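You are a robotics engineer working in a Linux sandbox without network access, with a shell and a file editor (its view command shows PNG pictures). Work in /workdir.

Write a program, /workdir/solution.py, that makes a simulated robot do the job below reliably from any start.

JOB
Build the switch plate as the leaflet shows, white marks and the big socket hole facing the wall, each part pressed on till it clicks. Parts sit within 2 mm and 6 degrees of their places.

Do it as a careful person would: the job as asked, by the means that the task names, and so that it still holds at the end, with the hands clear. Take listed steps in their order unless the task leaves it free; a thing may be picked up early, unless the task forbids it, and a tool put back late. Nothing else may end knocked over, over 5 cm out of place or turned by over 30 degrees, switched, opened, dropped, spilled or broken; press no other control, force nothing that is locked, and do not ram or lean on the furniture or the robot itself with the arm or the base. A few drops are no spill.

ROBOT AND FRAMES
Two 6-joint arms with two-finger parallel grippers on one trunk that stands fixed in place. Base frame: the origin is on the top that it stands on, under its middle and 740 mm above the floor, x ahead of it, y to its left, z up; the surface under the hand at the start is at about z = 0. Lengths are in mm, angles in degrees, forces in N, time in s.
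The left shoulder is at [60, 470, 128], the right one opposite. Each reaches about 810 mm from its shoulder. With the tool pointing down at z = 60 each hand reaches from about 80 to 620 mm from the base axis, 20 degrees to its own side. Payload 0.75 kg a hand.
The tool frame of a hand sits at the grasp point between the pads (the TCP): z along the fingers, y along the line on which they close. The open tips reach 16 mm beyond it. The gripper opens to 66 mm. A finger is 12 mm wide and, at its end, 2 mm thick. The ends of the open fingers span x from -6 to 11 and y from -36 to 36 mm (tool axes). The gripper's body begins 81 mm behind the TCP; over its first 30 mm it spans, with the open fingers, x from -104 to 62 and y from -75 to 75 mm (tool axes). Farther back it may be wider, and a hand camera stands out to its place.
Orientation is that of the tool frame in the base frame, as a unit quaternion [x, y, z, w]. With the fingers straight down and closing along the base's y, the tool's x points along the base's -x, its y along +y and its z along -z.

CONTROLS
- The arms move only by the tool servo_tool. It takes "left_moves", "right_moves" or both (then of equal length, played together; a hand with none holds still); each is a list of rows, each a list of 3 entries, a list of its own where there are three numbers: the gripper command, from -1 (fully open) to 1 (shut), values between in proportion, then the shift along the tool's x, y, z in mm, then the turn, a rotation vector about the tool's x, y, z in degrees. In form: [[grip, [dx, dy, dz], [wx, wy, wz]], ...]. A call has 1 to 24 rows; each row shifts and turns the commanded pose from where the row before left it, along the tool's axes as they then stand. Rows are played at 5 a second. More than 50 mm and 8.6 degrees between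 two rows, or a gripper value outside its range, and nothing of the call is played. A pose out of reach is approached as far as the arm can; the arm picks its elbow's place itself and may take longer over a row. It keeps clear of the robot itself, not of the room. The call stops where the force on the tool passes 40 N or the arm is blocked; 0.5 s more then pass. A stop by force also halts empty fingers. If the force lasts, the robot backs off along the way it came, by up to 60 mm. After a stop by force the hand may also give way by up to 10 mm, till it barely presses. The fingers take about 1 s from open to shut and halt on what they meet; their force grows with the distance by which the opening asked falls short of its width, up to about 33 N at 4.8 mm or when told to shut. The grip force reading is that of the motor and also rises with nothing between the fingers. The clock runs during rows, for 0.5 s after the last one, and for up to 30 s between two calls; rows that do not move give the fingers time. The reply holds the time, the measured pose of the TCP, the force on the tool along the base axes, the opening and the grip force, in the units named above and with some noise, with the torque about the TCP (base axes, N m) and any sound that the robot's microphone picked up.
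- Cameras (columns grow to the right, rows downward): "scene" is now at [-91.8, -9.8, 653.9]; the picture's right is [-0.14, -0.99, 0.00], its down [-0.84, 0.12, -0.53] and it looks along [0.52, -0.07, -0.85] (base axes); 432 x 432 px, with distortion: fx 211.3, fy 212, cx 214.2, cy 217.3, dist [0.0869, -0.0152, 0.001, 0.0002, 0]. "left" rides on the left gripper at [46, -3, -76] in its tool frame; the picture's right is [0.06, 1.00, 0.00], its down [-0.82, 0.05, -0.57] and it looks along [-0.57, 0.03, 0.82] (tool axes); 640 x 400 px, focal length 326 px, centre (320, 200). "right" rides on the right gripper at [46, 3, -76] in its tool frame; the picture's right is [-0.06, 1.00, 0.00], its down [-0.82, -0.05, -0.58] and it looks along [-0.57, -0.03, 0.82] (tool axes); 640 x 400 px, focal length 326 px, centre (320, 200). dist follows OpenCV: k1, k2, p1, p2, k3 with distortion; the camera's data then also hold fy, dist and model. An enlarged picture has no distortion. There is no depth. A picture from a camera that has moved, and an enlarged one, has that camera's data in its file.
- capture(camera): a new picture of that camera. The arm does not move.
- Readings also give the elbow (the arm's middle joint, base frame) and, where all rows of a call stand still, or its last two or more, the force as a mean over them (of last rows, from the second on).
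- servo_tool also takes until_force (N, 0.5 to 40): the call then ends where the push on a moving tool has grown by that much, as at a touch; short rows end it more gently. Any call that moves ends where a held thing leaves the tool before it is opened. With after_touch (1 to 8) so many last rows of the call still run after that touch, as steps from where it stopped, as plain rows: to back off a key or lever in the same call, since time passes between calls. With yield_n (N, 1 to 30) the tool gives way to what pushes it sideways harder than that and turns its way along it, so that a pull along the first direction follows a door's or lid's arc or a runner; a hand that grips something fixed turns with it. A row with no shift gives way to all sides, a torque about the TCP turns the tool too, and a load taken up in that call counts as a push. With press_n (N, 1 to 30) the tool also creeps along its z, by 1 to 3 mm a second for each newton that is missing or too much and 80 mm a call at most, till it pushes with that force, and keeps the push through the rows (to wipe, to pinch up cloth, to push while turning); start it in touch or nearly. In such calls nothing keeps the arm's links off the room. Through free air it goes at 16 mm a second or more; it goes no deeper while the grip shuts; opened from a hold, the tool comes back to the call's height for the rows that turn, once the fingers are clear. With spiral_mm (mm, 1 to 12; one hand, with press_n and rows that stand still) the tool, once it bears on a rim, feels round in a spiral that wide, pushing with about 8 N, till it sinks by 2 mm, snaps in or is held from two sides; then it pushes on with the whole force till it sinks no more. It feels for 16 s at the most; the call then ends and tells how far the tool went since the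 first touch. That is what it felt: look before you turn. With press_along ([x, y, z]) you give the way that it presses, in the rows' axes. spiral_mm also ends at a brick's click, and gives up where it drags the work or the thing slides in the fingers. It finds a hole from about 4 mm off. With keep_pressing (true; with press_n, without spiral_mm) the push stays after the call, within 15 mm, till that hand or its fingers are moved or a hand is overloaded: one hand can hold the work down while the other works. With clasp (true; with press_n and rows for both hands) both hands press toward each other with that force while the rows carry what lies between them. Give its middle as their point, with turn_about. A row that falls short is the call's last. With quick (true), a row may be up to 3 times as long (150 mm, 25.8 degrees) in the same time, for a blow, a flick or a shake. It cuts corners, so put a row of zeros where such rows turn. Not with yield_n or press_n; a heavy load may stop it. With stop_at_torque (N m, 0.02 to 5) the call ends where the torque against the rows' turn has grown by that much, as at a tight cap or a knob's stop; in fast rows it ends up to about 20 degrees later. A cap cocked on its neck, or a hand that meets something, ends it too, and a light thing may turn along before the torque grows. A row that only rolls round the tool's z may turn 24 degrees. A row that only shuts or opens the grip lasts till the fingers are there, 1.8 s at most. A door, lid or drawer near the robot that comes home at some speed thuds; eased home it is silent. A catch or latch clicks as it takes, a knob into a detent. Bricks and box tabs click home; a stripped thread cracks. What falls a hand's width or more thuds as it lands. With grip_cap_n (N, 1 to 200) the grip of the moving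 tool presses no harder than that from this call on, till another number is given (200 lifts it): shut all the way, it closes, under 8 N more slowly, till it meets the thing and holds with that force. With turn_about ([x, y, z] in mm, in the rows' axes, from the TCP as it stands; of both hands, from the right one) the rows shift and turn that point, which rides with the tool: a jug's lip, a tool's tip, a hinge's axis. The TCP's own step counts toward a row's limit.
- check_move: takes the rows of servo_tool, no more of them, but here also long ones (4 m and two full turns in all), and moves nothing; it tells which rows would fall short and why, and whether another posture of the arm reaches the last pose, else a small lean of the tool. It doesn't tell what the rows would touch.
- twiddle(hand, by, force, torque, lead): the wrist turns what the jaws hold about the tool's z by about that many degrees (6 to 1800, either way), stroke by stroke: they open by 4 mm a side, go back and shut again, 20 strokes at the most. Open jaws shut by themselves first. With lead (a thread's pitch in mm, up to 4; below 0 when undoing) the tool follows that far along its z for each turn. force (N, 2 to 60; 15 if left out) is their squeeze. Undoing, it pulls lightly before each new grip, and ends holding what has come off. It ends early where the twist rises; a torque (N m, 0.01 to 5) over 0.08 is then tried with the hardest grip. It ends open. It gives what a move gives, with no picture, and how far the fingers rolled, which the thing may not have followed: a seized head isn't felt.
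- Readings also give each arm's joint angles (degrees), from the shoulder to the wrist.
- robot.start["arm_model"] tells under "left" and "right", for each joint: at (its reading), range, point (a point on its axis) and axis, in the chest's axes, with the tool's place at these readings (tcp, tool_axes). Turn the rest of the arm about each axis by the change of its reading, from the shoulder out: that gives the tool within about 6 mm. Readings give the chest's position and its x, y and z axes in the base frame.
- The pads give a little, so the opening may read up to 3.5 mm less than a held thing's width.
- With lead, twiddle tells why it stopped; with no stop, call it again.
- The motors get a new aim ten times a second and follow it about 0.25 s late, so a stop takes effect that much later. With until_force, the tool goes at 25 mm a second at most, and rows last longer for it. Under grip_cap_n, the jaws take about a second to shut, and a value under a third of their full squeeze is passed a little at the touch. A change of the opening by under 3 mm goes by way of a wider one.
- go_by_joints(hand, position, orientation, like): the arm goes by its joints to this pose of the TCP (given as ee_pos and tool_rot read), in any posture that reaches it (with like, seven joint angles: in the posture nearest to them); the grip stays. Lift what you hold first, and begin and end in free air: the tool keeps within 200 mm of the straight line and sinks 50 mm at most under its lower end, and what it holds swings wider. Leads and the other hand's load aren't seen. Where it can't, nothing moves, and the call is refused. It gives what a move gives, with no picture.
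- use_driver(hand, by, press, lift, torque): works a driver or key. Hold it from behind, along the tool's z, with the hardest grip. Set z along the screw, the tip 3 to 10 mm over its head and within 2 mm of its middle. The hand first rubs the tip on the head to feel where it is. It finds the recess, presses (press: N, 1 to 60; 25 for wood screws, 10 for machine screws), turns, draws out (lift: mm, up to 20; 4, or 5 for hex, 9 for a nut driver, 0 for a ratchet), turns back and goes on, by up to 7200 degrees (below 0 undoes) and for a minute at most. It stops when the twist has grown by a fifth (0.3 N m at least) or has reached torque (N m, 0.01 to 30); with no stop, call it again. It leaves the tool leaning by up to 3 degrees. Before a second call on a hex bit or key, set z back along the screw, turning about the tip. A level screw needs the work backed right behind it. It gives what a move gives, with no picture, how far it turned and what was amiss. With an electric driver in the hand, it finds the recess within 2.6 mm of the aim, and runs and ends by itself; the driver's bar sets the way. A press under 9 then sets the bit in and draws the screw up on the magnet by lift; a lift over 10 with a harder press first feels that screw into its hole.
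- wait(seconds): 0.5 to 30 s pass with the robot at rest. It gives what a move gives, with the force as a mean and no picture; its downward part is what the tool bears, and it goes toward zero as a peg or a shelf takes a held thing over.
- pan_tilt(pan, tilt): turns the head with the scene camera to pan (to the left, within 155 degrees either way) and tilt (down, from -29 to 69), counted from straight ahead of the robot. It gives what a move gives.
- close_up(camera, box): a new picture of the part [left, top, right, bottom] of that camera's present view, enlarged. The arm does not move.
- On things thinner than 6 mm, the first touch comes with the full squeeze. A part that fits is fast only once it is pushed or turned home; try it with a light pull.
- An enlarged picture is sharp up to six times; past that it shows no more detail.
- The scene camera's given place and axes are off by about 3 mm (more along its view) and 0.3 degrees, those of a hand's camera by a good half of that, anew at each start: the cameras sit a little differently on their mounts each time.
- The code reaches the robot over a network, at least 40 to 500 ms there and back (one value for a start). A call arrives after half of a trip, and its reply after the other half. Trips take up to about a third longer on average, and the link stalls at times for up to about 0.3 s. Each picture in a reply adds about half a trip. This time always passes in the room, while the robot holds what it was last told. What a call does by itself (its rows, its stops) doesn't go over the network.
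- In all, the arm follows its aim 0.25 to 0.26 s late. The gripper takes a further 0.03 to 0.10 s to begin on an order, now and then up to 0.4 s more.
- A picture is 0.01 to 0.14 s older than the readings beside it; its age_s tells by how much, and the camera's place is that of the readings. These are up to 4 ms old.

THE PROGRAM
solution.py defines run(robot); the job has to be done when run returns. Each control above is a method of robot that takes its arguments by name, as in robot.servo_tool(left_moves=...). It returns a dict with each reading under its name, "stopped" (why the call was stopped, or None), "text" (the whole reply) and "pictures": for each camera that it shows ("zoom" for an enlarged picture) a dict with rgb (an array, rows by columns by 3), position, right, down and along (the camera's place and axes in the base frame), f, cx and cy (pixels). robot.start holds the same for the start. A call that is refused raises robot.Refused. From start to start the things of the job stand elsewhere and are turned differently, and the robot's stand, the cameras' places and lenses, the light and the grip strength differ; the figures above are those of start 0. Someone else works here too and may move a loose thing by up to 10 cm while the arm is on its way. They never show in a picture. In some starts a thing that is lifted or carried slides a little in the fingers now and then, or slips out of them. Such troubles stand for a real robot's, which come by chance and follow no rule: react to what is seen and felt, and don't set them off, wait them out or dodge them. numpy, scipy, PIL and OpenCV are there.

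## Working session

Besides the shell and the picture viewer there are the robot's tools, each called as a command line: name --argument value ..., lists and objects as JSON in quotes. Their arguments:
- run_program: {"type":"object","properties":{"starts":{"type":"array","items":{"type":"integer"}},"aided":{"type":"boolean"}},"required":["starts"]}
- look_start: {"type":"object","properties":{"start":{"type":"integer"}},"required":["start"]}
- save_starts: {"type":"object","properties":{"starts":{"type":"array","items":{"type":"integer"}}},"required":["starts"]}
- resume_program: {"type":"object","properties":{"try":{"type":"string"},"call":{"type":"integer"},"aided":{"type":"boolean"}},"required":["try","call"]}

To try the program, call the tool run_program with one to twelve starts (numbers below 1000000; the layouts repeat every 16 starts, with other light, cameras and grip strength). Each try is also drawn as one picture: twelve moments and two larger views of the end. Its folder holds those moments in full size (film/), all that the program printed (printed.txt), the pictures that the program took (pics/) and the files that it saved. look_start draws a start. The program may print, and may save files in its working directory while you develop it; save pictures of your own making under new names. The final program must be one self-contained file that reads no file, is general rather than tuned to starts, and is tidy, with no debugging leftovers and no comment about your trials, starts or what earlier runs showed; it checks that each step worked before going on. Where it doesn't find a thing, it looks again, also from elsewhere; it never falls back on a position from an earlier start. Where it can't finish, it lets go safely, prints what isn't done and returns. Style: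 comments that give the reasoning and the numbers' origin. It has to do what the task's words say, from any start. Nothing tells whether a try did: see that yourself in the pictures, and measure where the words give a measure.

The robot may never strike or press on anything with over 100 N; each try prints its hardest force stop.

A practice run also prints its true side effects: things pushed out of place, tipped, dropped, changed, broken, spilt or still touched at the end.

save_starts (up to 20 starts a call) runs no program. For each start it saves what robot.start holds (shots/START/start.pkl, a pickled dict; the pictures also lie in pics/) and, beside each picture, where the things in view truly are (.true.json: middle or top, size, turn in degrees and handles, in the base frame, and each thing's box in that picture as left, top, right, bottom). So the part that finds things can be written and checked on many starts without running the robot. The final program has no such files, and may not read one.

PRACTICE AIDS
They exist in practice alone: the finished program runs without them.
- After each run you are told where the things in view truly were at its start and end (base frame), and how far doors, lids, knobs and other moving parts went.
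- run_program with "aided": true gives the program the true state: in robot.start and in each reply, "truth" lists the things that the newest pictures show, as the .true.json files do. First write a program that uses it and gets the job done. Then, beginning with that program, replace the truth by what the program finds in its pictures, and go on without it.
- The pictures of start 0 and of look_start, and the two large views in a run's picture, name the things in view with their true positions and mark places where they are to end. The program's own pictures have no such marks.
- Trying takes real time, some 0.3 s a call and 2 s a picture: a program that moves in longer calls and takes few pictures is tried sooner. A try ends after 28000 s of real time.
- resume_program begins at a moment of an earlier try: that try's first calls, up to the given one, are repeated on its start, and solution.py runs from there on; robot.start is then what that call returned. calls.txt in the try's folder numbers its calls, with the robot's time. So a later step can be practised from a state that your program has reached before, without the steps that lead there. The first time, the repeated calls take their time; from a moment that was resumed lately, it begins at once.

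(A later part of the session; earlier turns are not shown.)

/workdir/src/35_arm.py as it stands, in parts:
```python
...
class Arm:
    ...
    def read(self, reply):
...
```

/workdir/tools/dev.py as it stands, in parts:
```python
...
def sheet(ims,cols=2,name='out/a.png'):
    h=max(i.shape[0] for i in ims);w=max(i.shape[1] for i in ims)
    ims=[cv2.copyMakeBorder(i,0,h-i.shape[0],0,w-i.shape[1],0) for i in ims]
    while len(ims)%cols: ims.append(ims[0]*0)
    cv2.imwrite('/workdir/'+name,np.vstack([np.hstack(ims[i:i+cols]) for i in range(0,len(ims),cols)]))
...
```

```bash
cd /workdir && cat src/25_things.py src/30_chain.py src/35_arm.py && cat tools/dev.py && cat /tmp/exp.py
```

```text
# ---------------------------------------------------------------- the things of the job
# All sizes were measured by fitting these models to enlarged pictures. The frame's axes: origin in
# the middle of its top, x along it to the robot's right, y to the wall. A part's axes: origin in
# the middle of its foot, y toward its white mark (or big hole), z up.

PITCH = 22.5          # width of one slot with its divider
FRAME_TOP = 45.5      # height of the frame's top over the table
BODY = 24.0           # a module's grey body, which goes into the slot, ends at this height
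HEAD = 35.0           # and its dark head, which stays out, at this one
RINGS = ((0, 10.3, 4.67), (9.4, -8.75, 3.74), (-9.4, -8.75, 3.74))  # the socket's holes: x, y, radius


def frame_shape():
    shape = Shape(4)
    shape.rectangle(-115.9, 115.9, -36, 36)
    shape.rectangle(-88.8, 88.8, -19.37, 19.37, 1)
    for k, side in itertools.product((-2, -1, 0, 2, 3), (-1, 1)):
        x = k * PITCH + side * 1.25
        shape.edge((x, -18.5, 0), (x, 18.5, 0), (0, 0, 1), (0, 0, 1), (side, 0, 0), -1, count=14)
    for side in (-1, 1):
        shape.circle(side * 104.3, 0, 2.7, 1)
    shape.polygon([(-13.2, -60.9), (13.2, -60.9), (0, -41.2)], 0, pose((0, 0, -33)), 6)
    shape.block((-115.9, -36, -33), (115.9, 36, -0.3))
    return shape


def module_shape(kind):
    shape = Shape(2)
    half = 10.75 if kind == "switch" else 22.0
    shape.box((-half, -22, BODY), (half, 22, HEAD - 0.1), 0.8)
    shape.box((1.3 - half, -18.85, 0), (half - 1.3, 18.85, BODY + 2), 0.7)
    top = pose((0, 0, HEAD + 0.1))
    if kind == "switch":
        rocker = pose((0, 0, 36.75), (2, 0, 0))
        shape.box((-9.55, -19.9, -4), (9.55, 19.9, 0), 0.7, 0, rocker)
        shape.rectangle(-5.97, 5.97, 11.8, 16.45, -1, rocker @ pose((0, 0, 0.15)), 8)
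    elif kind == "socket":
        shape.rectangle(-19.8, 19.8, -19.8, 19.8, -1, top, 12)
        for x, y, radius in RINGS:
            shape.circle(x, y, radius, -1, top)
            shape.circle(x, y, radius - 0.8, 1, top)
    else:
        shape.rectangle(-19.6, -13.3, 15.25, 20.6, -1, top, 6)
        shape.turned([(3, HEAD), (3, 45), (2, 46)], -1, 24)
    return shape


def knob_shape():
    shape = Shape(1.5)
    shape.turned([(13.75, 0), (13.75, 1.5)], 1)
    shape.turned([(13, 0.5), (13, 13.6), (11.4, 16)], 1)
    shape.rectangle(-1.15, 1.15, 1.8, 11.8, -1, pose((0, 0, 16.1)), 8)
    return shape


def cover_shape():
    shape = Shape(4)
    shape.box((-122.5, -42, 0), (122.5, 42, 9), 3, 1)
    shape.solids.clear()  # the window lets the view through; the four rims hide things instead
    for side in (-1, 1):
        T = pose(turn=(0, 0, 90 - 90 * side))
        shape.block((91, -39, 0), (119.5, 39, 9), T)
        shape.block((-119.5, 22.6, 0), (119.5, 39, 9), T)
        for z, way in ((0, -1), (9, 1)):
            shape.edge((side * 91, -22.6, z), (side * 91, 22.6, z), (-side, 0, 0), (0, 0, way),
                       (-side, 0, way), 1, outline=True, count=20)
            shape.edge((-91, side * 22.6, z), (91, side * 22.6, z), (0, -side, 0), (0, 0, way),
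                       (0, -side, way), 1, outline=True)
    return shape


FRAME = frame_shape()


# The fingers in the tool's axes: their ends lie at z = 16 and reach from x = -0.6 to 9.3.
TIP = np.array([4.3, 0.0, 16.0])
OPEN = 66.0


def finger_shape(width):
    """The fingers as their hand's camera sees them; they widen toward the palm."""
    shape = Shape(1.5)
    facing = (0.4, 0, -1)
    for side in (-1, 1):
        def at(x, y, back):
            return x, side * (width / 2 + y), TIP[2] - back

        shape.edge(at(-0.6, 0, 0), at(9.3, 0, 0), facing, facing, (0, -side, 0), 1, count=16)
        shape.edge(at(-0.6, 0, 0), at(-16.3, 4.3, 45), facing, facing, (-1, 0, 0), 1)
        shape.edge(at(9.5, 2.1, 1), at(15.3, 14.9, 30), facing, facing, (1, 0, 0), 1)
        faces = [((0, 0, 1), at(0, 0, 0)), ((0, 0, -1), at(0, 0, 85)), ((0, -side, 0), at(0, 0, 0)),
                 ((1, 0, 0.2), at(9.3, 0, 0)), ((-1, 0, 0.25), at(-0.6, 0, 0)),
                 ((0, side, 0.44), at(0, 1.7, 0))]
        shape.solids.append(np.array([[*unit(n), unit(n) @ point] for n, point in faces]))
    return shape


# ---------------------------------------------------------------- the arms

class Chain:
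    """An arm's kinematics: waist, shoulder, elbow, forearm roll, wrist pitch, tool roll."""

    REAL = [0, 1, 3, 4, 5, 6]  # the arm model lists a third joint that doesn't move

    def __init__(self, start, side):
        model = start["arm_model"][side]
        at, self.range, axes, points = (
            np.array(model[key], float)[self.REAL] for key in ("at", "range", "axis", "point"))
        self.mirror = np.sign(axes[0, 2])
        self.shoulder = points[1] + start["chest position"]
        upper = points[2] - points[1]
        self.upper = np.linalg.norm(upper)
        self.fore = np.linalg.norm(points[4] - points[2])
        self.hand = np.linalg.norm(model["tcp"] - points[4])
        outward = pose(turn=(0, 0, self.mirror * at[0]))[:3, 0]
        self.crook = np.degrees(np.arctan2(upper @ outward, upper[2])) - at[1]

    def links(self, q):
        """The poses of elbow, wrist and tool."""
        elbow = (pose(self.shoulder, (0, 0, self.mirror * q[0]))
                 @ pose(turn=(0, q[1] + self.crook, 0))
                 @ pose((0, 0, self.upper), (0, q[2] - self.crook, 0)))
        wrist = (elbow @ pose((0, 0, self.fore), (0, 0, self.mirror * q[3]))
                 @ pose(turn=(0, q[4], 0)))
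        return elbow, wrist, wrist @ pose((0, 0, self.hand), (0, 0, self.mirror * q[5]))

    def forward(self, q):
        return self.links(q)[2]

    def jacobian(self, q, point=(0, 0, 0)):
        """Shift of a point of the tool, and the tool's turn, per degree of each joint."""
        elbow, wrist, tool = self.links(q)
        axes = np.array([(0, 0, self.mirror), elbow[:3, 1], elbow[:3, 1], self.mirror * elbow[:3, 2],
                         wrist[:3, 1], self.mirror * wrist[:3, 2]])
        through = np.array([self.shoulder] * 2 + [elbow[:3, 3]] + [wrist[:3, 3]] * 3)
        return np.hstack([np.radians(np.cross(axes, apply(tool, point) - through)), axes]).T

    def solve(self, T):
        """The joint angles, elbow up, for a tool pose; out of reach the elbow comes out straight."""
        x, y, z = T[:3, 3] - self.hand * T[:3, 2] - self.shoulder
        waist = np.arctan2(y, x)
        bend = np.arccos(np.clip((x * x + y * y + z * z - self.upper ** 2 - self.fore ** 2)
                                 / (2 * self.upper * self.fore), -1, 1))
        lean = (np.arctan2(np.hypot(x, y), z)
                - np.arctan2(self.fore * np.sin(bend), self.upper + self.fore * np.cos(bend)))
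        waist, bend, lean = np.degrees([waist, bend, lean])
        R = (pose(turn=(0, 0, waist)) @ pose(turn=(0, lean + bend, 0)))[:3, :3].T @ T[:3, :3]
        roll, pitch, spin = np.degrees([np.arctan2(R[1, 2], R[0, 2]),
                                        np.arccos(np.clip(R[2, 2], -1, 1)),
                                        np.arctan2(R[2, 1], -R[2, 0])])
        return np.array([self.mirror * waist, lean - self.crook, bend + self.crook,
                         self.mirror * roll, pitch, self.mirror * spin])


class Trouble(Exception):
    """A step didn't work as it should."""


class Arm:
    """Moves one hand to true poses.

    The readings are off by an angle for each joint, which calibrate() finds. Each joint is a soft
    spring with friction: within BAND of its aim it only creeps (time constant CREEP), and it rests
    'bias' off its aim, by gravity and because rows aren't played exactly. The bias is estimated
    from how the joint answers each call.
    """

    BAND = np.array([0.2, 1.1, 0.45, 0.15, 0.35, 0.25])    # degrees, from step responses
    CREEP = np.array([4.0, 16.0, 6.0, 2.5, 4.0, 3.0])      # seconds, likewise

    def __init__(self, robot, side):
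        self.robot, self.side = robot, side
        self.chain = Chain(robot.start, side)
        self.offsets, self.base = np.zeros(6), np.eye(4)
        self.opening = OPEN
        self.aim = None       # the pose that the next row starts from
        self.sounds = []
        self.read(robot.start)
        picture = robot.start["pictures"].get(side) or robot.capture(camera=side)["pictures"][side]
        self.mount = inv(self.chain.forward(self.q)) @ View(picture).T
        self.lose_aim()

    def read(self, reply):
        # Joint angles come rounded to 0.1 degrees, which is 0.8 mm at the hand; the position
        # reading is finer, so the angles are moved the least that makes them agree with it.
        q = np.array(reply[self.side + "_joint angles"], float)[Chain.REAL]
        miss = reply[self.side + "_ee_pos"] - self.chain.forward(q)[:3, 3]
        self.q = q + np.linalg.pinv(self.chain.jacobian(q)[:3]) @ miss
        self.width = reply[self.side + "_width"]
        self.force = np.array(reply.get(self.side + "_mean force", reply[self.side + "_wrist_force"]))
        self.time = reply["time"]
        self.reply = reply

    @property
    def T(self):
        """Where the tool truly is."""
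        return self.base @ self.chain.forward(self.q + self.offsets)

    def joints_for(self, T):
        return self.chain.solve(inv(self.base) @ T) - self.offsets

    def sag(self):
        """How far gravity holds the joints off their aim, as measured at rest."""
        reach = np.hypot(*(self.chain.links(self.q)[1][:2, 3] - self.chain.shoulder[:2]))
        return np.array([0, 0.15 + 0.002 * reach, 0.3, 0, 0, 0])

    def lose_aim(self):
        """After a stop the robot's aim is only known to be near the hand."""
        self.bias, self.doubt = self.sag(), np.full(6, 0.5 ** 2)
        self.aim = self.chain.forward(self.q)

    def jump(self, T):
        """A free move by the joints; it also makes the aim exactly known."""
        aim = self.chain.forward(self.joints_for(T))
        self.read(self.robot.go_by_joints(
            hand=self.side, position=aim[:3, 3].tolist(),
            orientation=Rotation.from_matrix(aim[:3, :3]).as_quat().tolist()))
        self.aim, self.bias, self.doubt = aim, self.sag(), np.full(6, 0.1 ** 2)

    def play(self, aims, **options):
        """Sends the joints' aims as rows, and learns from the answer."""
        rows, grip = [], float(np.clip(1 - 2 * self.opening / OPEN, -1, 1))
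        for aim in map(self.chain.forward, aims):
            distance, angle = gap(self.aim, aim)
            for left in range(int(max(distance / 45, angle / 8)) + 1, 0, -1):
                step = inv(self.aim) @ aim
                shift, turn = np.round(step[:3, 3] / left, 3), np.round(turn_of(step) / left, 3)
                rows.append([grip, shift.tolist(), turn.tolist()])
                self.aim = self.aim @ pose(shift, turn)
        before, since = self.q, self.time
        for first in range(0, len(rows), 24):
            self.read(self.robot.servo_tool(**{self.side + "_moves": rows[first:first + 24]}, **options))
            if self.reply["stopped"]:
                self.lose_aim()
                raise Trouble(f"the {self.side} arm was stopped: {self.reply['stopped']}")
        share = 1 - np.exp(-min(self.time - since, 0.2 * len(rows) + 1.2) / self.CREEP)
        pull = aims[-1] + self.bias - before
        held = np.clip(pull, -self.BAND, self.BAND)
        surprise = self.q - before - (pull - held) - share * held
        slid = (pull != held) | (np.abs(surprise) > share * self.BAND + 0.15)
        slope = np.where(slid, 1, share)
        noise = np.where(slid, 0.8 * self.BAND, [0.02, 0.025, 0.04, 0.04, 0.04, 0.04]) ** 2
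        self.doubt += len(aims) * np.square([0.015, 0.02, 0.03, 0.03, 0.04, 0.03])
        gain = self.doubt * slope / (self.doubt * slope ** 2 + noise)
        self.bias += gain * surprise
        self.doubt *= 1 - gain * slope

    def follow(self, poses):
        """Passes through the poses, one a row, leading each joint by its friction."""
        path = np.array([self.q] + [self.joints_for(T) for T in poses])
        lead = np.clip(3 * np.diff(path, axis=0), -0.7 * self.BAND, 0.7 * self.BAND)
        self.play(path[1:] + lead - self.bias)

    def nudge(self, T, point=TIP):
        """One correction toward T, in which the place of a point of the tool counts most.

        The aim leads each joint so far that it creeps, but doesn't break loose and overshoot.
        """
        here, goal = self.T @ pose(point), T @ pose(point)
        weights = np.array([10, 10, self.wz, self.wr, self.wr, self.wr])
        J = self.chain.jacobian(self.q + self.offsets, point) * weights[:, None]
        error = np.linalg.solve(J.T @ J + np.diag(self.wq) ** 2, J.T @ (weights * change_between(here, goal)))
        lead = np.clip(self.g * self.CREEP * error, -self.cl * self.BAND, self.cl * self.BAND)
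        self.play([self.q + 0.8 * error + lead - self.bias] * self.n)

    def rest(self):
        """Takes the pull off the joints, so that the hand stays where it is."""
        self.play([self.q - self.bias])

    def settle(self, T, within=1.0, tries=6):
        for _ in range(tries):
            distance, angle = gap(self.T, T)
            if distance < within and angle < within:
                break
            self.nudge(T)

    def line(self, T, step=20.0):
        change = change_between(self.T, T)
        distance, angle = gap(self.T, T)
        count = int(max(distance / step, angle / 6)) + 2
        self.follow([changed(self.T, change * np.sin(np.pi / 2 * k / count))
                     for k in range(1, count + 1)])

    def look(self, points=None, zoom=6.0):
        """A picture from this hand, enlarged around the points if given, with the true camera."""
        if points is None:
            view = View(self.robot.capture(camera=self.side)["pictures"][self.side])
        else:
            self.lens.T = self.T @ self.mount
            view = close_up(self.robot, self.side, self.lens, self.lens.project(points), zoom)
        view.T = self.T @ self.mount
        return view

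    def fingers(self, margin=1.0):
        return finger_shape(self.width).solids_at(self.T, margin)

import glob,pickle,json,sys
for _f in sorted(glob.glob('/workdir/src/[0-9]*.py')): exec(compile(open(_f).read(),_f,'exec'))
np.set_printoptions(precision=2,suppress=True,linewidth=170)
def draw(view,items,scale=1,gamma=0.6,blockers=()):
    im=(255*(view.rgb[...,::-1]/255.)**gamma).astype(np.uint8)
    im=cv2.resize(im,None,fx=scale,fy=scale,interpolation=cv2.INTER_CUBIC)
    for it in items:
        sh,T=it[:2]
        e=Edges(view,sh,T,it[2] if len(it)>2 else blockers)
        if len(e.points)<2: continue
        e.search(1.0); off,w=e.misfit(T,0.3); ok=(abs(off)<np.maximum(.35,1/e.scale))&(w>0)
        for p,o in zip(e.pixels,ok):
            cv2.circle(im,tuple(int(round(x*16)) for x in (p+.5)*scale-.5),16,(0,255,0) if o else (0,0,255),-1,cv2.LINE_AA,4)
    return im
def sheet(ims,cols=2,name='out/a.png'):
    h=max(i.shape[0] for i in ims);w=max(i.shape[1] for i in ims)
    ims=[cv2.copyMakeBorder(i,0,h-i.shape[0],0,w-i.shape[1],0) for i in ims]
    while len(ims)%cols: ims.append(ims[0]*0)
    cv2.imwrite('/workdir/'+name,np.vstack([np.hstack(ims[i:i+cols]) for i in range(0,len(ims),cols)]))
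def show(T): return np.concatenate([T[:3,3],turn_of(T)]).round(2)
def pnp(view,obj,px):
    K=np.array([[view.f,0,view.centre[0]],[0,view.f,view.centre[1]],[0,0,1]])
    ok,r,t=cv2.solvePnP(np.array(obj,float),np.array(px,float),K,None,flags=cv2.SOLVEPNP_SQPNP)
    return view.T@pose(t.ravel(),np.degrees(r.ravel()))
def bundle(make,params,free,groups,reaches=(1.5,1,0.7,0.5),blk=lambda v:()):
    """groups: list of [views,T]; refine params"""
    for reach in reaches:
      for g in groups: g[1]=Fit(g[0],make(**params),g[1],[50]*3+[20]*3,[reach,reach],blk(g[0][0])).T
      for rep in range(2):
        sh=make(**params); n=len(free); Js=[];rs=[]
        alt=[make(**{**params,k:params[k]+1e-4}) for k in free]
        for gi,(views,T) in enumerate(groups):
            for v in views:
                e=Edges(v,sh,T,blk(v))
                if len(e.points)<4: continue
                e.search(reach); off,w=e.misfit(T,reach*.5); J=np.zeros((len(off),n+6*len(groups)))
                J[:,n+6*gi:n+6*gi+6]=e.jacobian(T)
                for k,a in enumerate(alt):
                    e2=Edges(v,a,T,blk(v))
                    if len(e2.points)==len(e.points): J[:,k]=np.sum((e2.pixels-e.pixels)*e.normal,1)/e.scale/1e-4
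                sw=np.sqrt(w)/(0.05+0.3/e.scale); Js.append(J*sw[:,None]); rs.append(off*sw)
        J=np.vstack(Js);r=np.concatenate(rs); H=J.T@J+np.eye(J.shape[1])*1e-2; d=np.linalg.solve(H,J.T@r)
        for k,x in zip(free,d): params[k]+=x
        for gi,g in enumerate(groups): g[1]=g[1]@pose(d[n+6*gi:n+6*gi+3],d[n+6*gi+3:n+6*gi+6])
    sd=np.sqrt(np.diag(np.linalg.inv(H)))
    print(' '.join(f'{k}={params[k]:.2f}({s:.2f})' for k,s in zip(free,sd)),'rms',r.std().round(2))
    return params
def tool_of(r,hand):
    T=np.eye(4);T[:3,:3]=Rotation.from_quat(r[hand+'_tool_rot']).as_matrix();T[:3,3]=r[hand+'_ee_pos'];return T
def fing0(w):
    s=Shape(3)
    for sg in (-1,1):
        P=np.array([[0,0,1,16],[0,0,-1,70],[0,-sg,0,-w/2],[1,0,.22,9.5+.22*16],[-1,0,.2,.5+.2*16],[0,sg,.35,w/2+1.5+.35*16]],float)
        s.solids.append(P/np.linalg.norm(P[:,:3],axis=1)[:,None])
    return s
def plot(series,w=640,h=200):
    im=np.full((h,w,3),255,np.uint8); lo=min(min(s) for s in series);hi=max(max(s) for s in series)
    for s,c in zip(series,((255,0,0),(0,0,255),(0,150,0),(0,0,0))):
        P=np.column_stack([np.linspace(5,w-5,len(s)),h-5-(np.array(s)-lo)/(hi-lo)*(h-10)]).astype(np.int32)
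        cv2.polylines(im,[P],False,c,1,cv2.LINE_AA)
        for p in P: cv2.circle(im,tuple(int(x) for x in p),1,c,-1)
    cv2.putText(im,f'{lo:.2f}..{hi:.2f}',(5,15),0,.5,(0,0,0)); return im
import pickle
def ori(yaw,tilt,p=(0,0,0)): return pose(p,(0,0,yaw))@pose(turn=(0,180-tilt,0))
def run(robot):
    log=[]
    L,R=Arm(robot,'left'),Arm(robot,'right')
    L.jump(ori(0,0,[300,470,250])); R.jump(ori(0,0,[300,-470,250]))
    rng=np.random.default_rng(0)
    def rec(T): log.append((T,R.T,R.bias.copy(),R.q,R.joints_for(T),R.chain.solve(R.aim),R.time))
    for k in range(24):
        R.wz,R.wr,R.wq,R.g,R.cl,R.n=[(4,2,[3,3,3,3,3,1],.5,.7,1),(4,2,[3,3,3,3,3,1],.25,.6,1),(4,1.5,[3,3,6,3,3,1],.25,.6,4),(2,1.5,[3,3,6,3,3,1],.12,.5,8),(4,4,[1,1,1,1,1,1],.3,.6,1),(2,1,[3,3,8,3,3,1],.4,.5,1)][k%6]
        T=ori(90,0,[rng.uniform(260,400),rng.uniform(-220,-30),100])
        R.line(raised(T,40),40); R.line(T,10); rec(T)
        for i in range(12): R.nudge(T); rec(T)
        for i in range(8):
            T=raised(T,-.6); R.nudge(T); rec(T)
        R.rest(); rec(T); R.read(robot.wait(seconds=3)); rec(T)
        R.line(raised(T,40),40); R.line(ori(rng.uniform(-90,150),0,[rng.uniform(250,500),-400,140]),40)
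    pickle.dump(log,open('log.pkl','wb'))
```

View /workdir/start0/pics/000_scene.png

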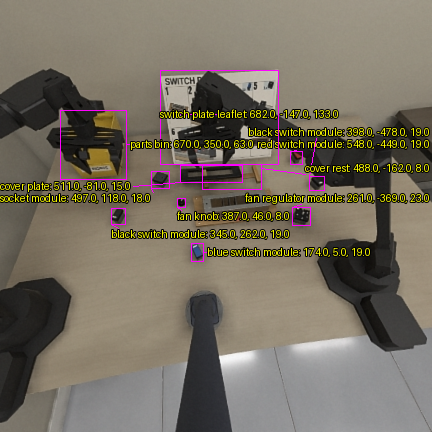

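```bash
cd /workdir && cat tools/arm3.py tools/overview.py && python3 tools/overview.py | head -60; nproc; free -g; ls runs/006_start0/pics | head -60 | tr '\n' ' '
```

```text
exec(open('/workdir/tools/dev.py').read())
from scipy.optimize import least_squares
out=pickle.load(open('out/arm1.pkl','rb'))
F=flat_pose(342.5,-148.2,45.5,-90.3)
def plot(series,w=640,h=220):
    im=np.full((h,w,3),255,np.uint8); lo=min(min(s) for s in series);hi=max(max(s) for s in series)
    for s,c in zip(series,((255,0,0),(0,0,255),(0,150,0))):
        P=np.column_stack([np.linspace(5,w-5,len(s)),h-5-(np.array(s)-lo)/(hi-lo)*(h-10)]).astype(np.int32)
        cv2.polylines(im,[P],False,c,1,cv2.LINE_AA)
        for p in P: cv2.circle(im,tuple(int(x) for x in p),1,c,-1)
    cv2.putText(im,f'{lo:.2f}..{hi:.2f}',(5,15),0,.5,(0,0,0)); return im
for run,(am,res) in out.items():
  for h in ('right','left'):
    ch=Chain({'arm_model':am,'chest position':[0,0,128]},h)
    C=[r for r in res if r['tag']=='cal' and r['h']==h and r['share']>.85]
    print(run,h,len(C),'fk err',np.abs([change_between(ch.forward(r['q'][ch.REAL])[0],r['Tt']) for r in C]).max(0))
    for r in C:
        r['q6']=ch.solve(r['Tt'],r['q'][ch.REAL]); T,r['J']=ch.forward(r['q6'])
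        # gravity torque: masses at elbow, wrist, hand
        Tq=np.eye(4);P=[];A=[]
        for a,p,c in zip(ch.axes,ch.points,r['q6']-ch.at):
            A.append(Tq[:3,:3]@a);P.append(apply(Tq,p));s=pose(turn=a*c);s[:3,3]=p-s[:3,:3]@p;Tq=Tq@s
        r['tau']=np.array([sum(m*np.cross(x-P[j],[0,0,-9.8e-3])@A[j] for k,m,x in ((1,.8,P[2]),(3,.6,P[4]),(5,.8,apply(T,[0,0,-110]))) if k>=j) for j in range(6)])
    for mode in (0,1):
        def f(x,raw=False):
            o=[]
            for r in C:
                dq=x[:6]+mode*x[6:12]*r['tau']
                Tt=ch.forward(r['q6']+dq)[0]@pose(x[12:15],x[15:18])
                pred=r['Tt']@inv(Tt)@pose(x[18:21],x[21:24])@F
                d=show(inv(r['T'])@pred) if raw else np.concatenate([(inv(r['T'])@pred)[:3,3],turn_of(inv(r['T'])@pred)])/[1,1,1,.2,.2,.2]
                o.append(d)
            return np.array(o) if raw else np.concatenate(o+[x[:6]/5,x[6:12]/2,x[12:15]/2,x[15:18]/.3,x[18:21]/3,x[21:24]/.2])
        s=least_squares(f,np.zeros(24)); print('  dq',s.x[:6],'c',s.x[6:12],'mount',s.x[12:18],'F',s.x[18:],'\n     res',f(s.x,True).std(0))
am,res=out['007_start16'];ch=Chain({'arm_model':am,'chest position':[0,0,128]},'right')
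S=[r for r in res if r['tag']=='step'];T=pose([335,-146,120],(0,0,90))@pose(turn=(0,180,0));qc=[];qr=[];qt=[]
for r in S:
    T=T@pose(r['cmd'][:3],r['cmd'][3:]);q=r['q'][ch.REAL];qc.append(ch.solve(T,q));qr.append(ch.solve(r['cam']@inv(S[0]['cam'])@S[0]['Tt'],q));qt.append(ch.solve(F@inv(r['T'])@r['cam']@inv(S[0]['cam'])@S[0]['Tt'],q))
qc=np.array(qc);qr=np.array(qr);qt=np.array(qt);print((qr-qc).mean(0),qc[0])
sheet([plot([qc[:,j]-qc[:,j].mean(),qr[:,j]-qr[:,j].mean(),qt[:,j]-qt[:,j].mean()]) for j in range(6)])
import pickle,json,numpy as np,cv2
ims=[];rs=[]
for s in range(16):
    d=pickle.load(open(f'shots/{s}/start.pkl','rb'))
    t=json.load(open(f'shots/{s}/pics/000_scene.true.json'))
    print('---',s,d['left_ee_pos'],d['right_ee_pos'],d['head pan, tilt'],d['pictures']['scene']['position'],d['pictures']['scene']['f'],d['pictures']['right']['f'],d['chest position'])
    for th in t['things']: print('  ',th['name'],th['centre'],th['size'],th['yaw'],th['tilt'],th['foot_top_z'])
    ims.append(d['pictures']['scene']['rgb']); rs.append(d['pictures']['right']['rgb'][::-1,::-1])
for k in range(4):
    g=np.vstack([np.hstack(ims[4*k:4*k+2]),np.hstack(ims[4*k+2:4*k+4])])
    cv2.imwrite(f'out/scene{k}.png',cv2.resize(g[...,::-1],None,fx=2,fy=2,interpolation=cv2.INTER_CUBIC))
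for k in range(2):
    g=np.vstack([np.hstack(rs[8*k+2*i:8*k+2*i+2]) for i in range(4)])
    cv2.imwrite(f'out/right{k}.png',g[...,::-1])
--- 0 [356.6, 219.2, 228.4] [347.6, -66.5, 226.9] [-8.1, 58.0] [-91.8  -9.8 653.9] 211.3 326.3 [0.0, -0.0, 128.1]
   socket module [497.0, 118.0, 18.0] [44.0, 44.0, 35.0] 152.0 0 [0.0, 35.0]
   red switch module [548.0, -449.0, 19.0] [22.0, 44.0, 37.0] -82.0 0 [0.0, 37.0]
   blue switch module [174.0, 5.0, 19.0] [22.0, 44.0, 37.0] -71.0 0 [0.0, 37.0]
   fan regulator module [261.0, -369.0, 23.0] [44.0, 44.0, 46.0] -115.0 0 [0.0, 46.0]
   black switch module [345.0, 262.0, 19.0] [22.0, 44.0, 37.0] 69.0 0 [0.0, 37.0]
   black switch module [398.0, -478.0, 19.0] [22.0, 44.0, 37.0] 107.0 0 [0.0, 37.0]
   fan knob [387.0, 46.0, 8.0] [28.0, 27.0, 16.0] -125.0 0 [0.0, 16.0]
   cover plate [511.0, -81.0, 15.0] [245.0, 84.0, 9.0] -92.0 14 [0.0, 29.0]
   cover rest [488.0, -162.0, 8.0] [226.0, 90.0, 16.0] -90.0 0 [0.0, 16.0]
   switch plate leaflet [682.0, -147.0, 133.0] [420.0, 193.0, 265.0] -91.0 0 [0.0, 265.0]
   parts bin [670.0, 350.0, 63.0] [150.0, 235.0, 125.0] -90.0 0 [0.0, 125.0]
--- 1 [320.4, 269.5, 229.1] [285.8, -49.7, 253.7] [-15.5, 56.3] [-91.9 -19.  656. ] 177.4 326.3 [-0.0, 0.1, 127.9]
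   socket module [503.0, 162.0, 18.0] [44.0, 44.0, 35.0] -174.0 0 [0.0, 35.0]
   red switch module [448.0, -356.0, 19.0] [22.0, 44.0, 37.0] 42.0 0 [0.0, 37.0]
   blue switch module [170.0, 203.0, 19.0] [22.0, 44.0, 37.0] -3.0 0 [0.0, 37.0]
   fan regulator module [247.0, -474.0, 23.0] [44.0, 44.0, 46.0] 167.0 0 [0.0, 46.0]
   black switch module [352.0, 140.0, 19.0] [22.0, 44.0, 37.0] -42.0 0 [0.0, 37.0]
   black switch module [223.0, -348.0, 19.0] [22.0, 44.0, 37.0] 52.0 0 [0.0, 37.0]
   fan knob [355.0, 46.0, 8.0] [28.0, 27.0, 16.0] 94.0 0 [0.0, 16.0]
   cover plate [479.0, -13.0, 19.0] [245.0, 84.0, 9.0] 77.0 6 [0.0, 37.0]
   cover rest [498.0, -143.0, 8.0] [226.0, 90.0, 16.0] -88.0 0 [0.0, 16.0]
   parts bin [670.0, 350.0, 63.0] [150.0, 235.0, 125.0] -90.0 0 [0.0, 125.0]
   switch plate leaflet [671.0, -160.0, 133.0] [420.0, 193.0, 265.0] -92.0 0 [0.0, 265.0]
--- 2 [317.7, 156.9, 264.6] [337.7, -106.6, 228.0] [-12.9, 47.4] [-82.6 -17.8 667.8] 168.3 326.3 [0.0, 0.1, 128.1]
   socket module [577.0, 148.0, 18.0] [44.0, 44.0, 35.0] 81.0 0 [0.0, 35.0]
   red switch module [495.0, -282.0, 19.0] [22.0, 44.0, 37.0] 138.0 0 [0.0, 37.0]
   blue switch module [206.0, 91.0, 19.0] [22.0, 44.0, 37.0] 9.0 0 [0.0, 37.0]
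   fan regulator module [453.0, -420.0, 23.0] [44.0, 44.0, 46.0] 2.0 0 [0.0, 46.0]
   black switch module [197.0, -125.0, 19.0] [22.0, 44.0, 37.0] 9.0 0 [0.0, 37.0]
   black switch module [355.0, -429.0, 19.0] [22.0, 44.0, 37.0] -156.0 0 [0.0, 37.0]
   fan knob [327.0, 125.0, 8.0] [28.0, 27.0, 16.0] -70.0 0 [0.0, 16.0]
   cover plate [480.0, -50.0, 20.0] [245.0, 84.0, 9.0] 97.0 4 [11.0, 29.0]
   cover rest [524.0, -73.0, 8.0] [226.0, 90.0, 16.0] -88.0 0 [0.0, 16.0]
   switch plate leaflet [721.0, -148.0, 133.0] [420.0, 193.0, 265.0] -87.0 0 [0.0, 265.0]
--- 3 [344.7, 81.7, 227.0] [307.7, -176.0, 275.3] [-18.5, 53.0] [-89.7 -23.5 660.2] 165.2 326.3 [-0.1, 0.0, 128.1]
   socket module [400.0, 104.0, 18.0] [44.0, 44.0, 35.0] -37.0 0 [0.0, 35.0]
   red switch module [78.0, -237.0, 19.0] [22.0, 44.0, 37.0] 108.0 0 [0.0, 37.0]
   blue switch module [139.0, 36.0, 19.0] [22.0, 44.0, 37.0] -47.0 0 [0.0, 37.0]
   fan regulator module [343.0, -409.0, 23.0] [44.0, 44.0, 46.0] -38.0 0 [0.0, 46.0]
   black switch module [99.0, -174.0, 19.0] [22.0, 44.0, 37.0] 90.0 0 [0.0, 37.0]
   black switch module [224.0, -506.0, 19.0] [22.0, 44.0, 37.0] -6.0 0 [0.0, 37.0]
   fan knob [169.0, 101.0, 8.0] [28.0, 27.0, 16.0] 149.0 0 [0.0, 16.0]
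   cover plate [443.0, -96.0, 21.0] [245.0, 84.0, 9.0] -96.0 0 [16.0, 25.0]
   cover rest [443.0, -96.0, 8.0] [226.0, 90.0, 16.0] -96.0 0 [0.0, 16.0]
   switch plate leaflet [622.0, -143.0, 133.0] [420.0, 193.0, 265.0] -89.0 0 [0.0, 265.0]
   parts bin [620.0, 350.0, 63.0] [150.0, 235.0, 125.0] -90.0 0 [0.0, 125.0]
--- 4 [309.7, 172.8, 277.6] [341.7, -91.8, 227.7] [-7.3, 50.9] [-84.5  -9.7 662.9] 175.1 326.3 [0.1, -0.1, 127.9]
   socket module [485.0, 82.0, 18.0] [44.0, 44.0, 35.0] -52.0 0 [0.0, 35.0]
   red switch module [573.0, -486.0, 19.0] [22.0, 44.0, 37.0] -63.0 0 [0.0, 37.0]
   blue switch module [184.0, -69.0, 19.0] [22.0, 44.0, 37.0] -126.0 0 [0.0, 37.0]
   fan regulator module [253.0, -172.0, 23.0] [44.0, 44.0, 46.0] -102.0 0 [0.0, 46.0]
   black switch module [484.0, 207.0, 19.0] [22.0, 44.0, 37.0] 116.0 0 [0.0, 37.0]
   black switch module [310.0, -386.0, 19.0] [22.0, 44.0, 37.0] 15.0 0 [0.0, 37.0]
   fan knob [285.0, 95.0, 8.0] [28.0, 27.0, 16.0] -35.0 0 [0.0, 16.0]
   cover plate [490.0, -99.0, 19.0] [245.0, 84.0, 9.0] -91.0 3 [12.0, 26.0]
   cover rest [534.0, -154.0, 8.0] [226.0, 90.0, 16.0] -90.0 0 [0.0, 16.0]
   switch plate leaflet [711.0, -169.0, 133.0] [420.0, 193.0, 265.0] -85.0 0 [0.0, 265.0]
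--- 5 [271.3, 228.3, 314.4] [345.1, -79.7, 226.6] [-10.2, 61.0] [-95.5 -11.6 650.4] 181.5 326.3 [-0.2, -0.1, 127.9]
   socket module [640.0, 178.0, 18.0] [44.0, 44.0, 35.0] 167.0 0 [0.0, 35.0]
2
               total        used        free      shared  buff/cache   available
Mem:               3           0           3           0           0           3
Swap:              0           0           0
000_left.json 000_left.png 000_right.json 000_right.png 000_scene.json 000_scene.png 005_left.json 005_left.png 006_zoom.json 006_zoom.png 010_left.json 010_left.png 011_zoom.json 011_zoom.png 015_left.json 015_left.png 016_zoom.json 016_zoom.png 019_left.json 019_left.png 021_zoom.json 021_zoom.png 025_left.json 025_left.png 026_zoom.json 026_zoom.png 030_left.json 030_left.png 031_zoom.json 031_zoom.png 037_scene.json 037_scene.png 038_zoom.json 038_zoom.png 039_zoom.json 039_zoom.png 040_zoom.json 040_zoom.png 041_zoom.json 041_zoom.png 045_right.json 045_right.png 046_zoom.json 046_zoom.png 050_right.json 050_right.png 051_zoom.json 051_zoom.png 057_right.json 057_right.png 058_zoom.json 058_zoom.png 062_right.json 062_right.png 063_zoom.json 063_zoom.png 069_right.json 069_right.png 070_zoom.json 070_zoom.png 
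```

```bash
cd /workdir && cat > /tmp/a.py <<'E'
exec(open('/workdir/tools/dev.py').read())
L=pickle.load(open('runs/006_start0/log.pkl','rb'))
print([(i,l[0],l[1],l[3]['rgb'].shape[:2]) for i,l in enumerate(L)])
idx=[1,3,5,9,11,12,13,14,18,20,22,26]
ims=[]
for i in idx:
    im=(255*(L[i][3]['rgb'][...,::-1]/255.)**.7).astype(np.uint8)
    s=min(480/im.shape[1],400/im.shape[0]); ims.append(cv2.resize(im,None,fx=s,fy=s,interpolation=cv2.INTER_AREA))
sheet(ims,4)
E
python3 /tmp/a.py; python3 tools/overview.py | awk '/^---/{printf "\n%s:",$2;next}{gsub(/\.0/,"");n=$0;sub(/\] \[.*\] /,"] ",n); printf "%s|",$0}' | sed 's/\[[0-9]*, [0-9]*, [0-9]*\] \(-\?[0-9]* [0-9]*\) \[[0-9, -]*\]/\1/g; s/ module//g; s/   //g; s/switch plate //g; s/ switch//g'
```

```text
[(0, 'socket', 'left', (400, 640)), (1, 'socketz', 'left', (400, 640)), (2, 'socket', 'left', (400, 640)), (3, 'socketz', 'left', (400, 640)), (4, 'knob', 'left', (400, 640)), (5, 'knobz', 'left', (400, 640)), (6, 'black', 'left', (400, 640)), (7, 'blackz', 'left', (400, 640)), (8, 'black', 'left', (400, 640)), (9, 'blackz', 'left', (400, 640)), (10, 'black', 'left', (400, 640)), (11, 'blackz', 'left', (400, 640)), (12, 'scene', 'scene', (432, 432)), (13, 'scenez', 'scene', (432, 432)), (14, 'scenez', 'scene', (432, 432)), (15, 'scenez', 'scene', (432, 432)), (16, 'scenez', 'scene', (432, 432)), (17, 'reg', 'right', (400, 640)), (18, 'regz', 'right', (400, 640)), (19, 'reg', 'right', (400, 640)), (20, 'regz', 'right', (400, 640)), (21, 'cover', 'right', (400, 640)), (22, 'coverz', 'right', (400, 640)), (23, 'cover', 'right', (400, 640)), (24, 'coverz', 'right', (400, 640)), (25, 'frame', 'right', (400, 640)), (26, 'framez', 'right', (400, 640)), (27, 'frame', 'right', (400, 640)), (28, 'framez', 'right', (400, 640)), (29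, 'frame', 'right', (400, 640)), (30, 'framez', 'right', (400, 640)), (31, 'frame', 'right', (400, 640)), (32, 'framez', 'right', (400, 640)), (33, 'frame', 'right', (400, 640)), (34, 'framez', 'right', (400, 640)), (35, 'frame', 'right', (400, 640)), (36, 'framez', 'right', (400, 640)), (37, 'frame', 'right', (400, 640)), (38, 'framez', 'right', (400, 640)), (39, 'frame', 'right', (400, 640)), (40, 'framez', 'right', (400, 640)), (41, 'frame', 'right', (400, 640)), (42, 'framez', 'right', (400, 640))]

0:socket [497, 118, 18] 152 0|red [548, -449, 19] -82 0|blue [174, 5, 19] -71 0|fan regulator [261, -369, 23] -115 0|black [345, 262, 19] 69 0|black [398, -478, 19] 107 0|fan knob [387, 46, 8] -125 0|cover plate [511, -81, 15] -92 14|cover rest [488, -162, 8] -90 0|leaflet [682, -147, 133] -91 0|parts bin [670, 350, 63] -90 0|
1:socket [503, 162, 18] -174 0|red [448, -356, 19] 42 0|blue [170, 203, 19] -3 0|fan regulator [247, -474, 23] 167 0|black [352, 140, 19] -42 0|black [223, -348, 19] 52 0|fan knob [355, 46, 8] 94 0|cover plate [479, -13, 19] 77 6|cover rest [498, -143, 8] -88 0|parts bin [670, 350, 63] -90 0|leaflet [671, -160, 133] -92 0|
2:socket [577, 148, 18] 81 0|red [495, -282, 19] 138 0|blue [206, 91, 19] 9 0|fan regulator [453, -420, 23] 2 0|black [197, -125, 19] 9 0|black [355, -429, 19] -156 0|fan knob [327, 125, 8] -70 0|cover plate [480, -50, 20] 97 4|cover rest [524, -73, 8] -88 0|leaflet [721, -148, 133] -87 0|
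3:socket [400, 104, 18] -37 0|red [78, -237, 19] 108 0|blue [139, 36, 19] -47 0|fan regulator [343, -409, 23] -38 0|black [99, -174, 19] 90 0|black [224, -506, 19] -6 0|fan knob [169, 101, 8] 149 0|cover plate [443, -96, 21] -96 0|cover rest [443, -96, 8] -96 0|leaflet [622, -143, 133] -89 0|parts bin [620, 350, 63] -90 0|
4:socket [485, 82, 18] -52 0|red [573, -486, 19] -63 0|blue [184, -69, 19] -126 0|fan regulator [253, -172, 23] -102 0|black [484, 207, 19] 116 0|black [310, -386, 19] 15 0|fan knob [285, 95, 8] -35 0|cover plate [490, -99, 19] -91 3|cover rest [534, -154, 8] -90 0|leaflet [711, -169, 133] -85 0|
5:socket [640, 178, 18] 167 0|red [361, -275, 19] 118 0|blue [276, 107, 19] -81 0|fan regulator [329, -364, 23] -9 0|black [553, 65, 19] 119 0|black [400, -427, 19] 120 0|fan knob [334, 246, 8] 166 0|cover plate [534, -112, 21] -93 0|cover rest [534, -112, 8] -93 0|leaflet [699, -146, 133] -90 0|
6:socket [440, 111, 18] -50 0|red [398, -367, 19] 102 0|blue [206, -198, 19] -76 0|fan regulator [233, -348, 23] -38 0|black [193, -88, 19] -15 0|black [401, -451, 19] 124 0|fan knob [326, 200, 8] 149 0|cover plate [481, -100, 17] 81 4|cover rest [483, -147, 8] -93 0|leaflet [663, -95, 133] -89 0|
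7:socket [118, 85, 18] -3 0|red [196, -157, 19] 133 0|blue [516, 78, 19] 47 0|fan regulator [504, -349, 23] 69 0|black [250, 230, 19] 109 0|black [294, -267, 19] 96 0|fan knob [192, 9, 8] -45 0|cover plate [504, -109, 21] -99 0|cover rest [524, -99, 8] -90 0|leaflet [713, -72, 133] -95 0|
8:socket [474, 62, 18] 53 0|red [286, -542, 19] 139 0|blue [455, 203, 19] 92 0|fan regulator [553, -370, 23] 68 0|black [267, -67, 19] -104 0|black [413, -464, 19] -65 0|fan knob [402, 64, 8] -146 0|cover plate [310, -283, 12] 126 10|cover rest [535, -150, 8] -90 0|leaflet [732, -202, 133] -90 0|
9:socket [53, -112, 18] -93 0|red [91, -267, 19] 103 0|blue [222, 107, 19] 45 0|fan regulator [120, -186, 23] 35 0|black [113, 27, 19] 119 0|black [295, -301, 19] 38 0|fan knob [391, 182, 8] 26 0|cover plate [374, -21, 19] -79 4|cover rest [376, -91, 8] -91 0|leaflet [582, -84, 133] -91 0|parts bin [570, 400, 63] -90 0|
10:socket [480, 308, 18] -50 0|red [432, -330, 19] -170 0|blue [307, 183, 19] 154 0|fan regulator [368, -416, 23] 96 0|black [425, 151, 19] 166 0|black [210, -482, 19] -18 0|fan knob [215, 207, 8] -79 0|cover plate [476, -29, 21] -82 0|insulating tape [670, -550, 10] -90 0|parts bin [670, 400, 63] -90 0|
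11:socket [417, 120, 18] 7 0|red [264, -69, 19] 95 0|blue [179, 51, 19] -66 0|fan regulator [341, -500, 23] -172 0|black [227, -129, 19] -159 0|black [221, -317, 19] 158 0|fan knob [296, 45, 8] -98 0|cover plate [407, -330, 12] -14 10|cover rest [522, -147, 8] -90 0|leaflet [702, -93, 133] -88 0|
12:socket [307, 136, 18] -19 0|red [156, -201, 19] 45 0|blue [408, 125, 19] -72 0|fan regulator [111, -120, 23] -76 0|black [49, 249, 19] -163 0|black [462, -268, 19] -15 0|fan knob [114, 307, 8] 97 0|cover plate [350, -98, 15] 88 6|insulating tape [570, -500, 10] -90 0|parts bin [570, 450, 63] -90 0|
13:socket [272, -102, 18] -35 0|red [279, -224, 19] 48 0|blue [242, 94, 19] -113 0|fan regulator [471, -391, 23] 54 0|black [343, 139, 19] 146 0|black [345, -315, 19] 107 0|fan knob [482, 203, 8] -153 0|cover plate [512, 33, 15] 81 5|cover rest [532, -139, 8] -84 0|leaflet [731, -94, 133] -91 0|
14:socket [352, 113, 18] -155 0|red [449, -450, 19] -154 0|blue [466, 145, 19] -158 0|fan regulator [470, -382, 23] -170 0|black [579, 63, 19] 44 0|black [433, -314, 19] -101 0|fan knob [286, 39, 8] 11 0|cover plate [206, -51, 5] -63 0|cover rest [535, -100, 8] -90 0|leaflet [713, -211, 133] -95 0|
15:socket [370, 146, 18] 83 0|red [245, -77, 19] 47 0|blue [160, -116, 19] -89 0|fan regulator [429, -401, 23] 50 0|black [489, 135, 19] 24 0|black [201, -212, 19] 44 0|fan knob [250, 160, 8] -131 0|cover plate [466, -167, 17] 90 3|cover rest [468, -132, 8] -91 0|leaflet [658, -125, 133] -94 0|
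```

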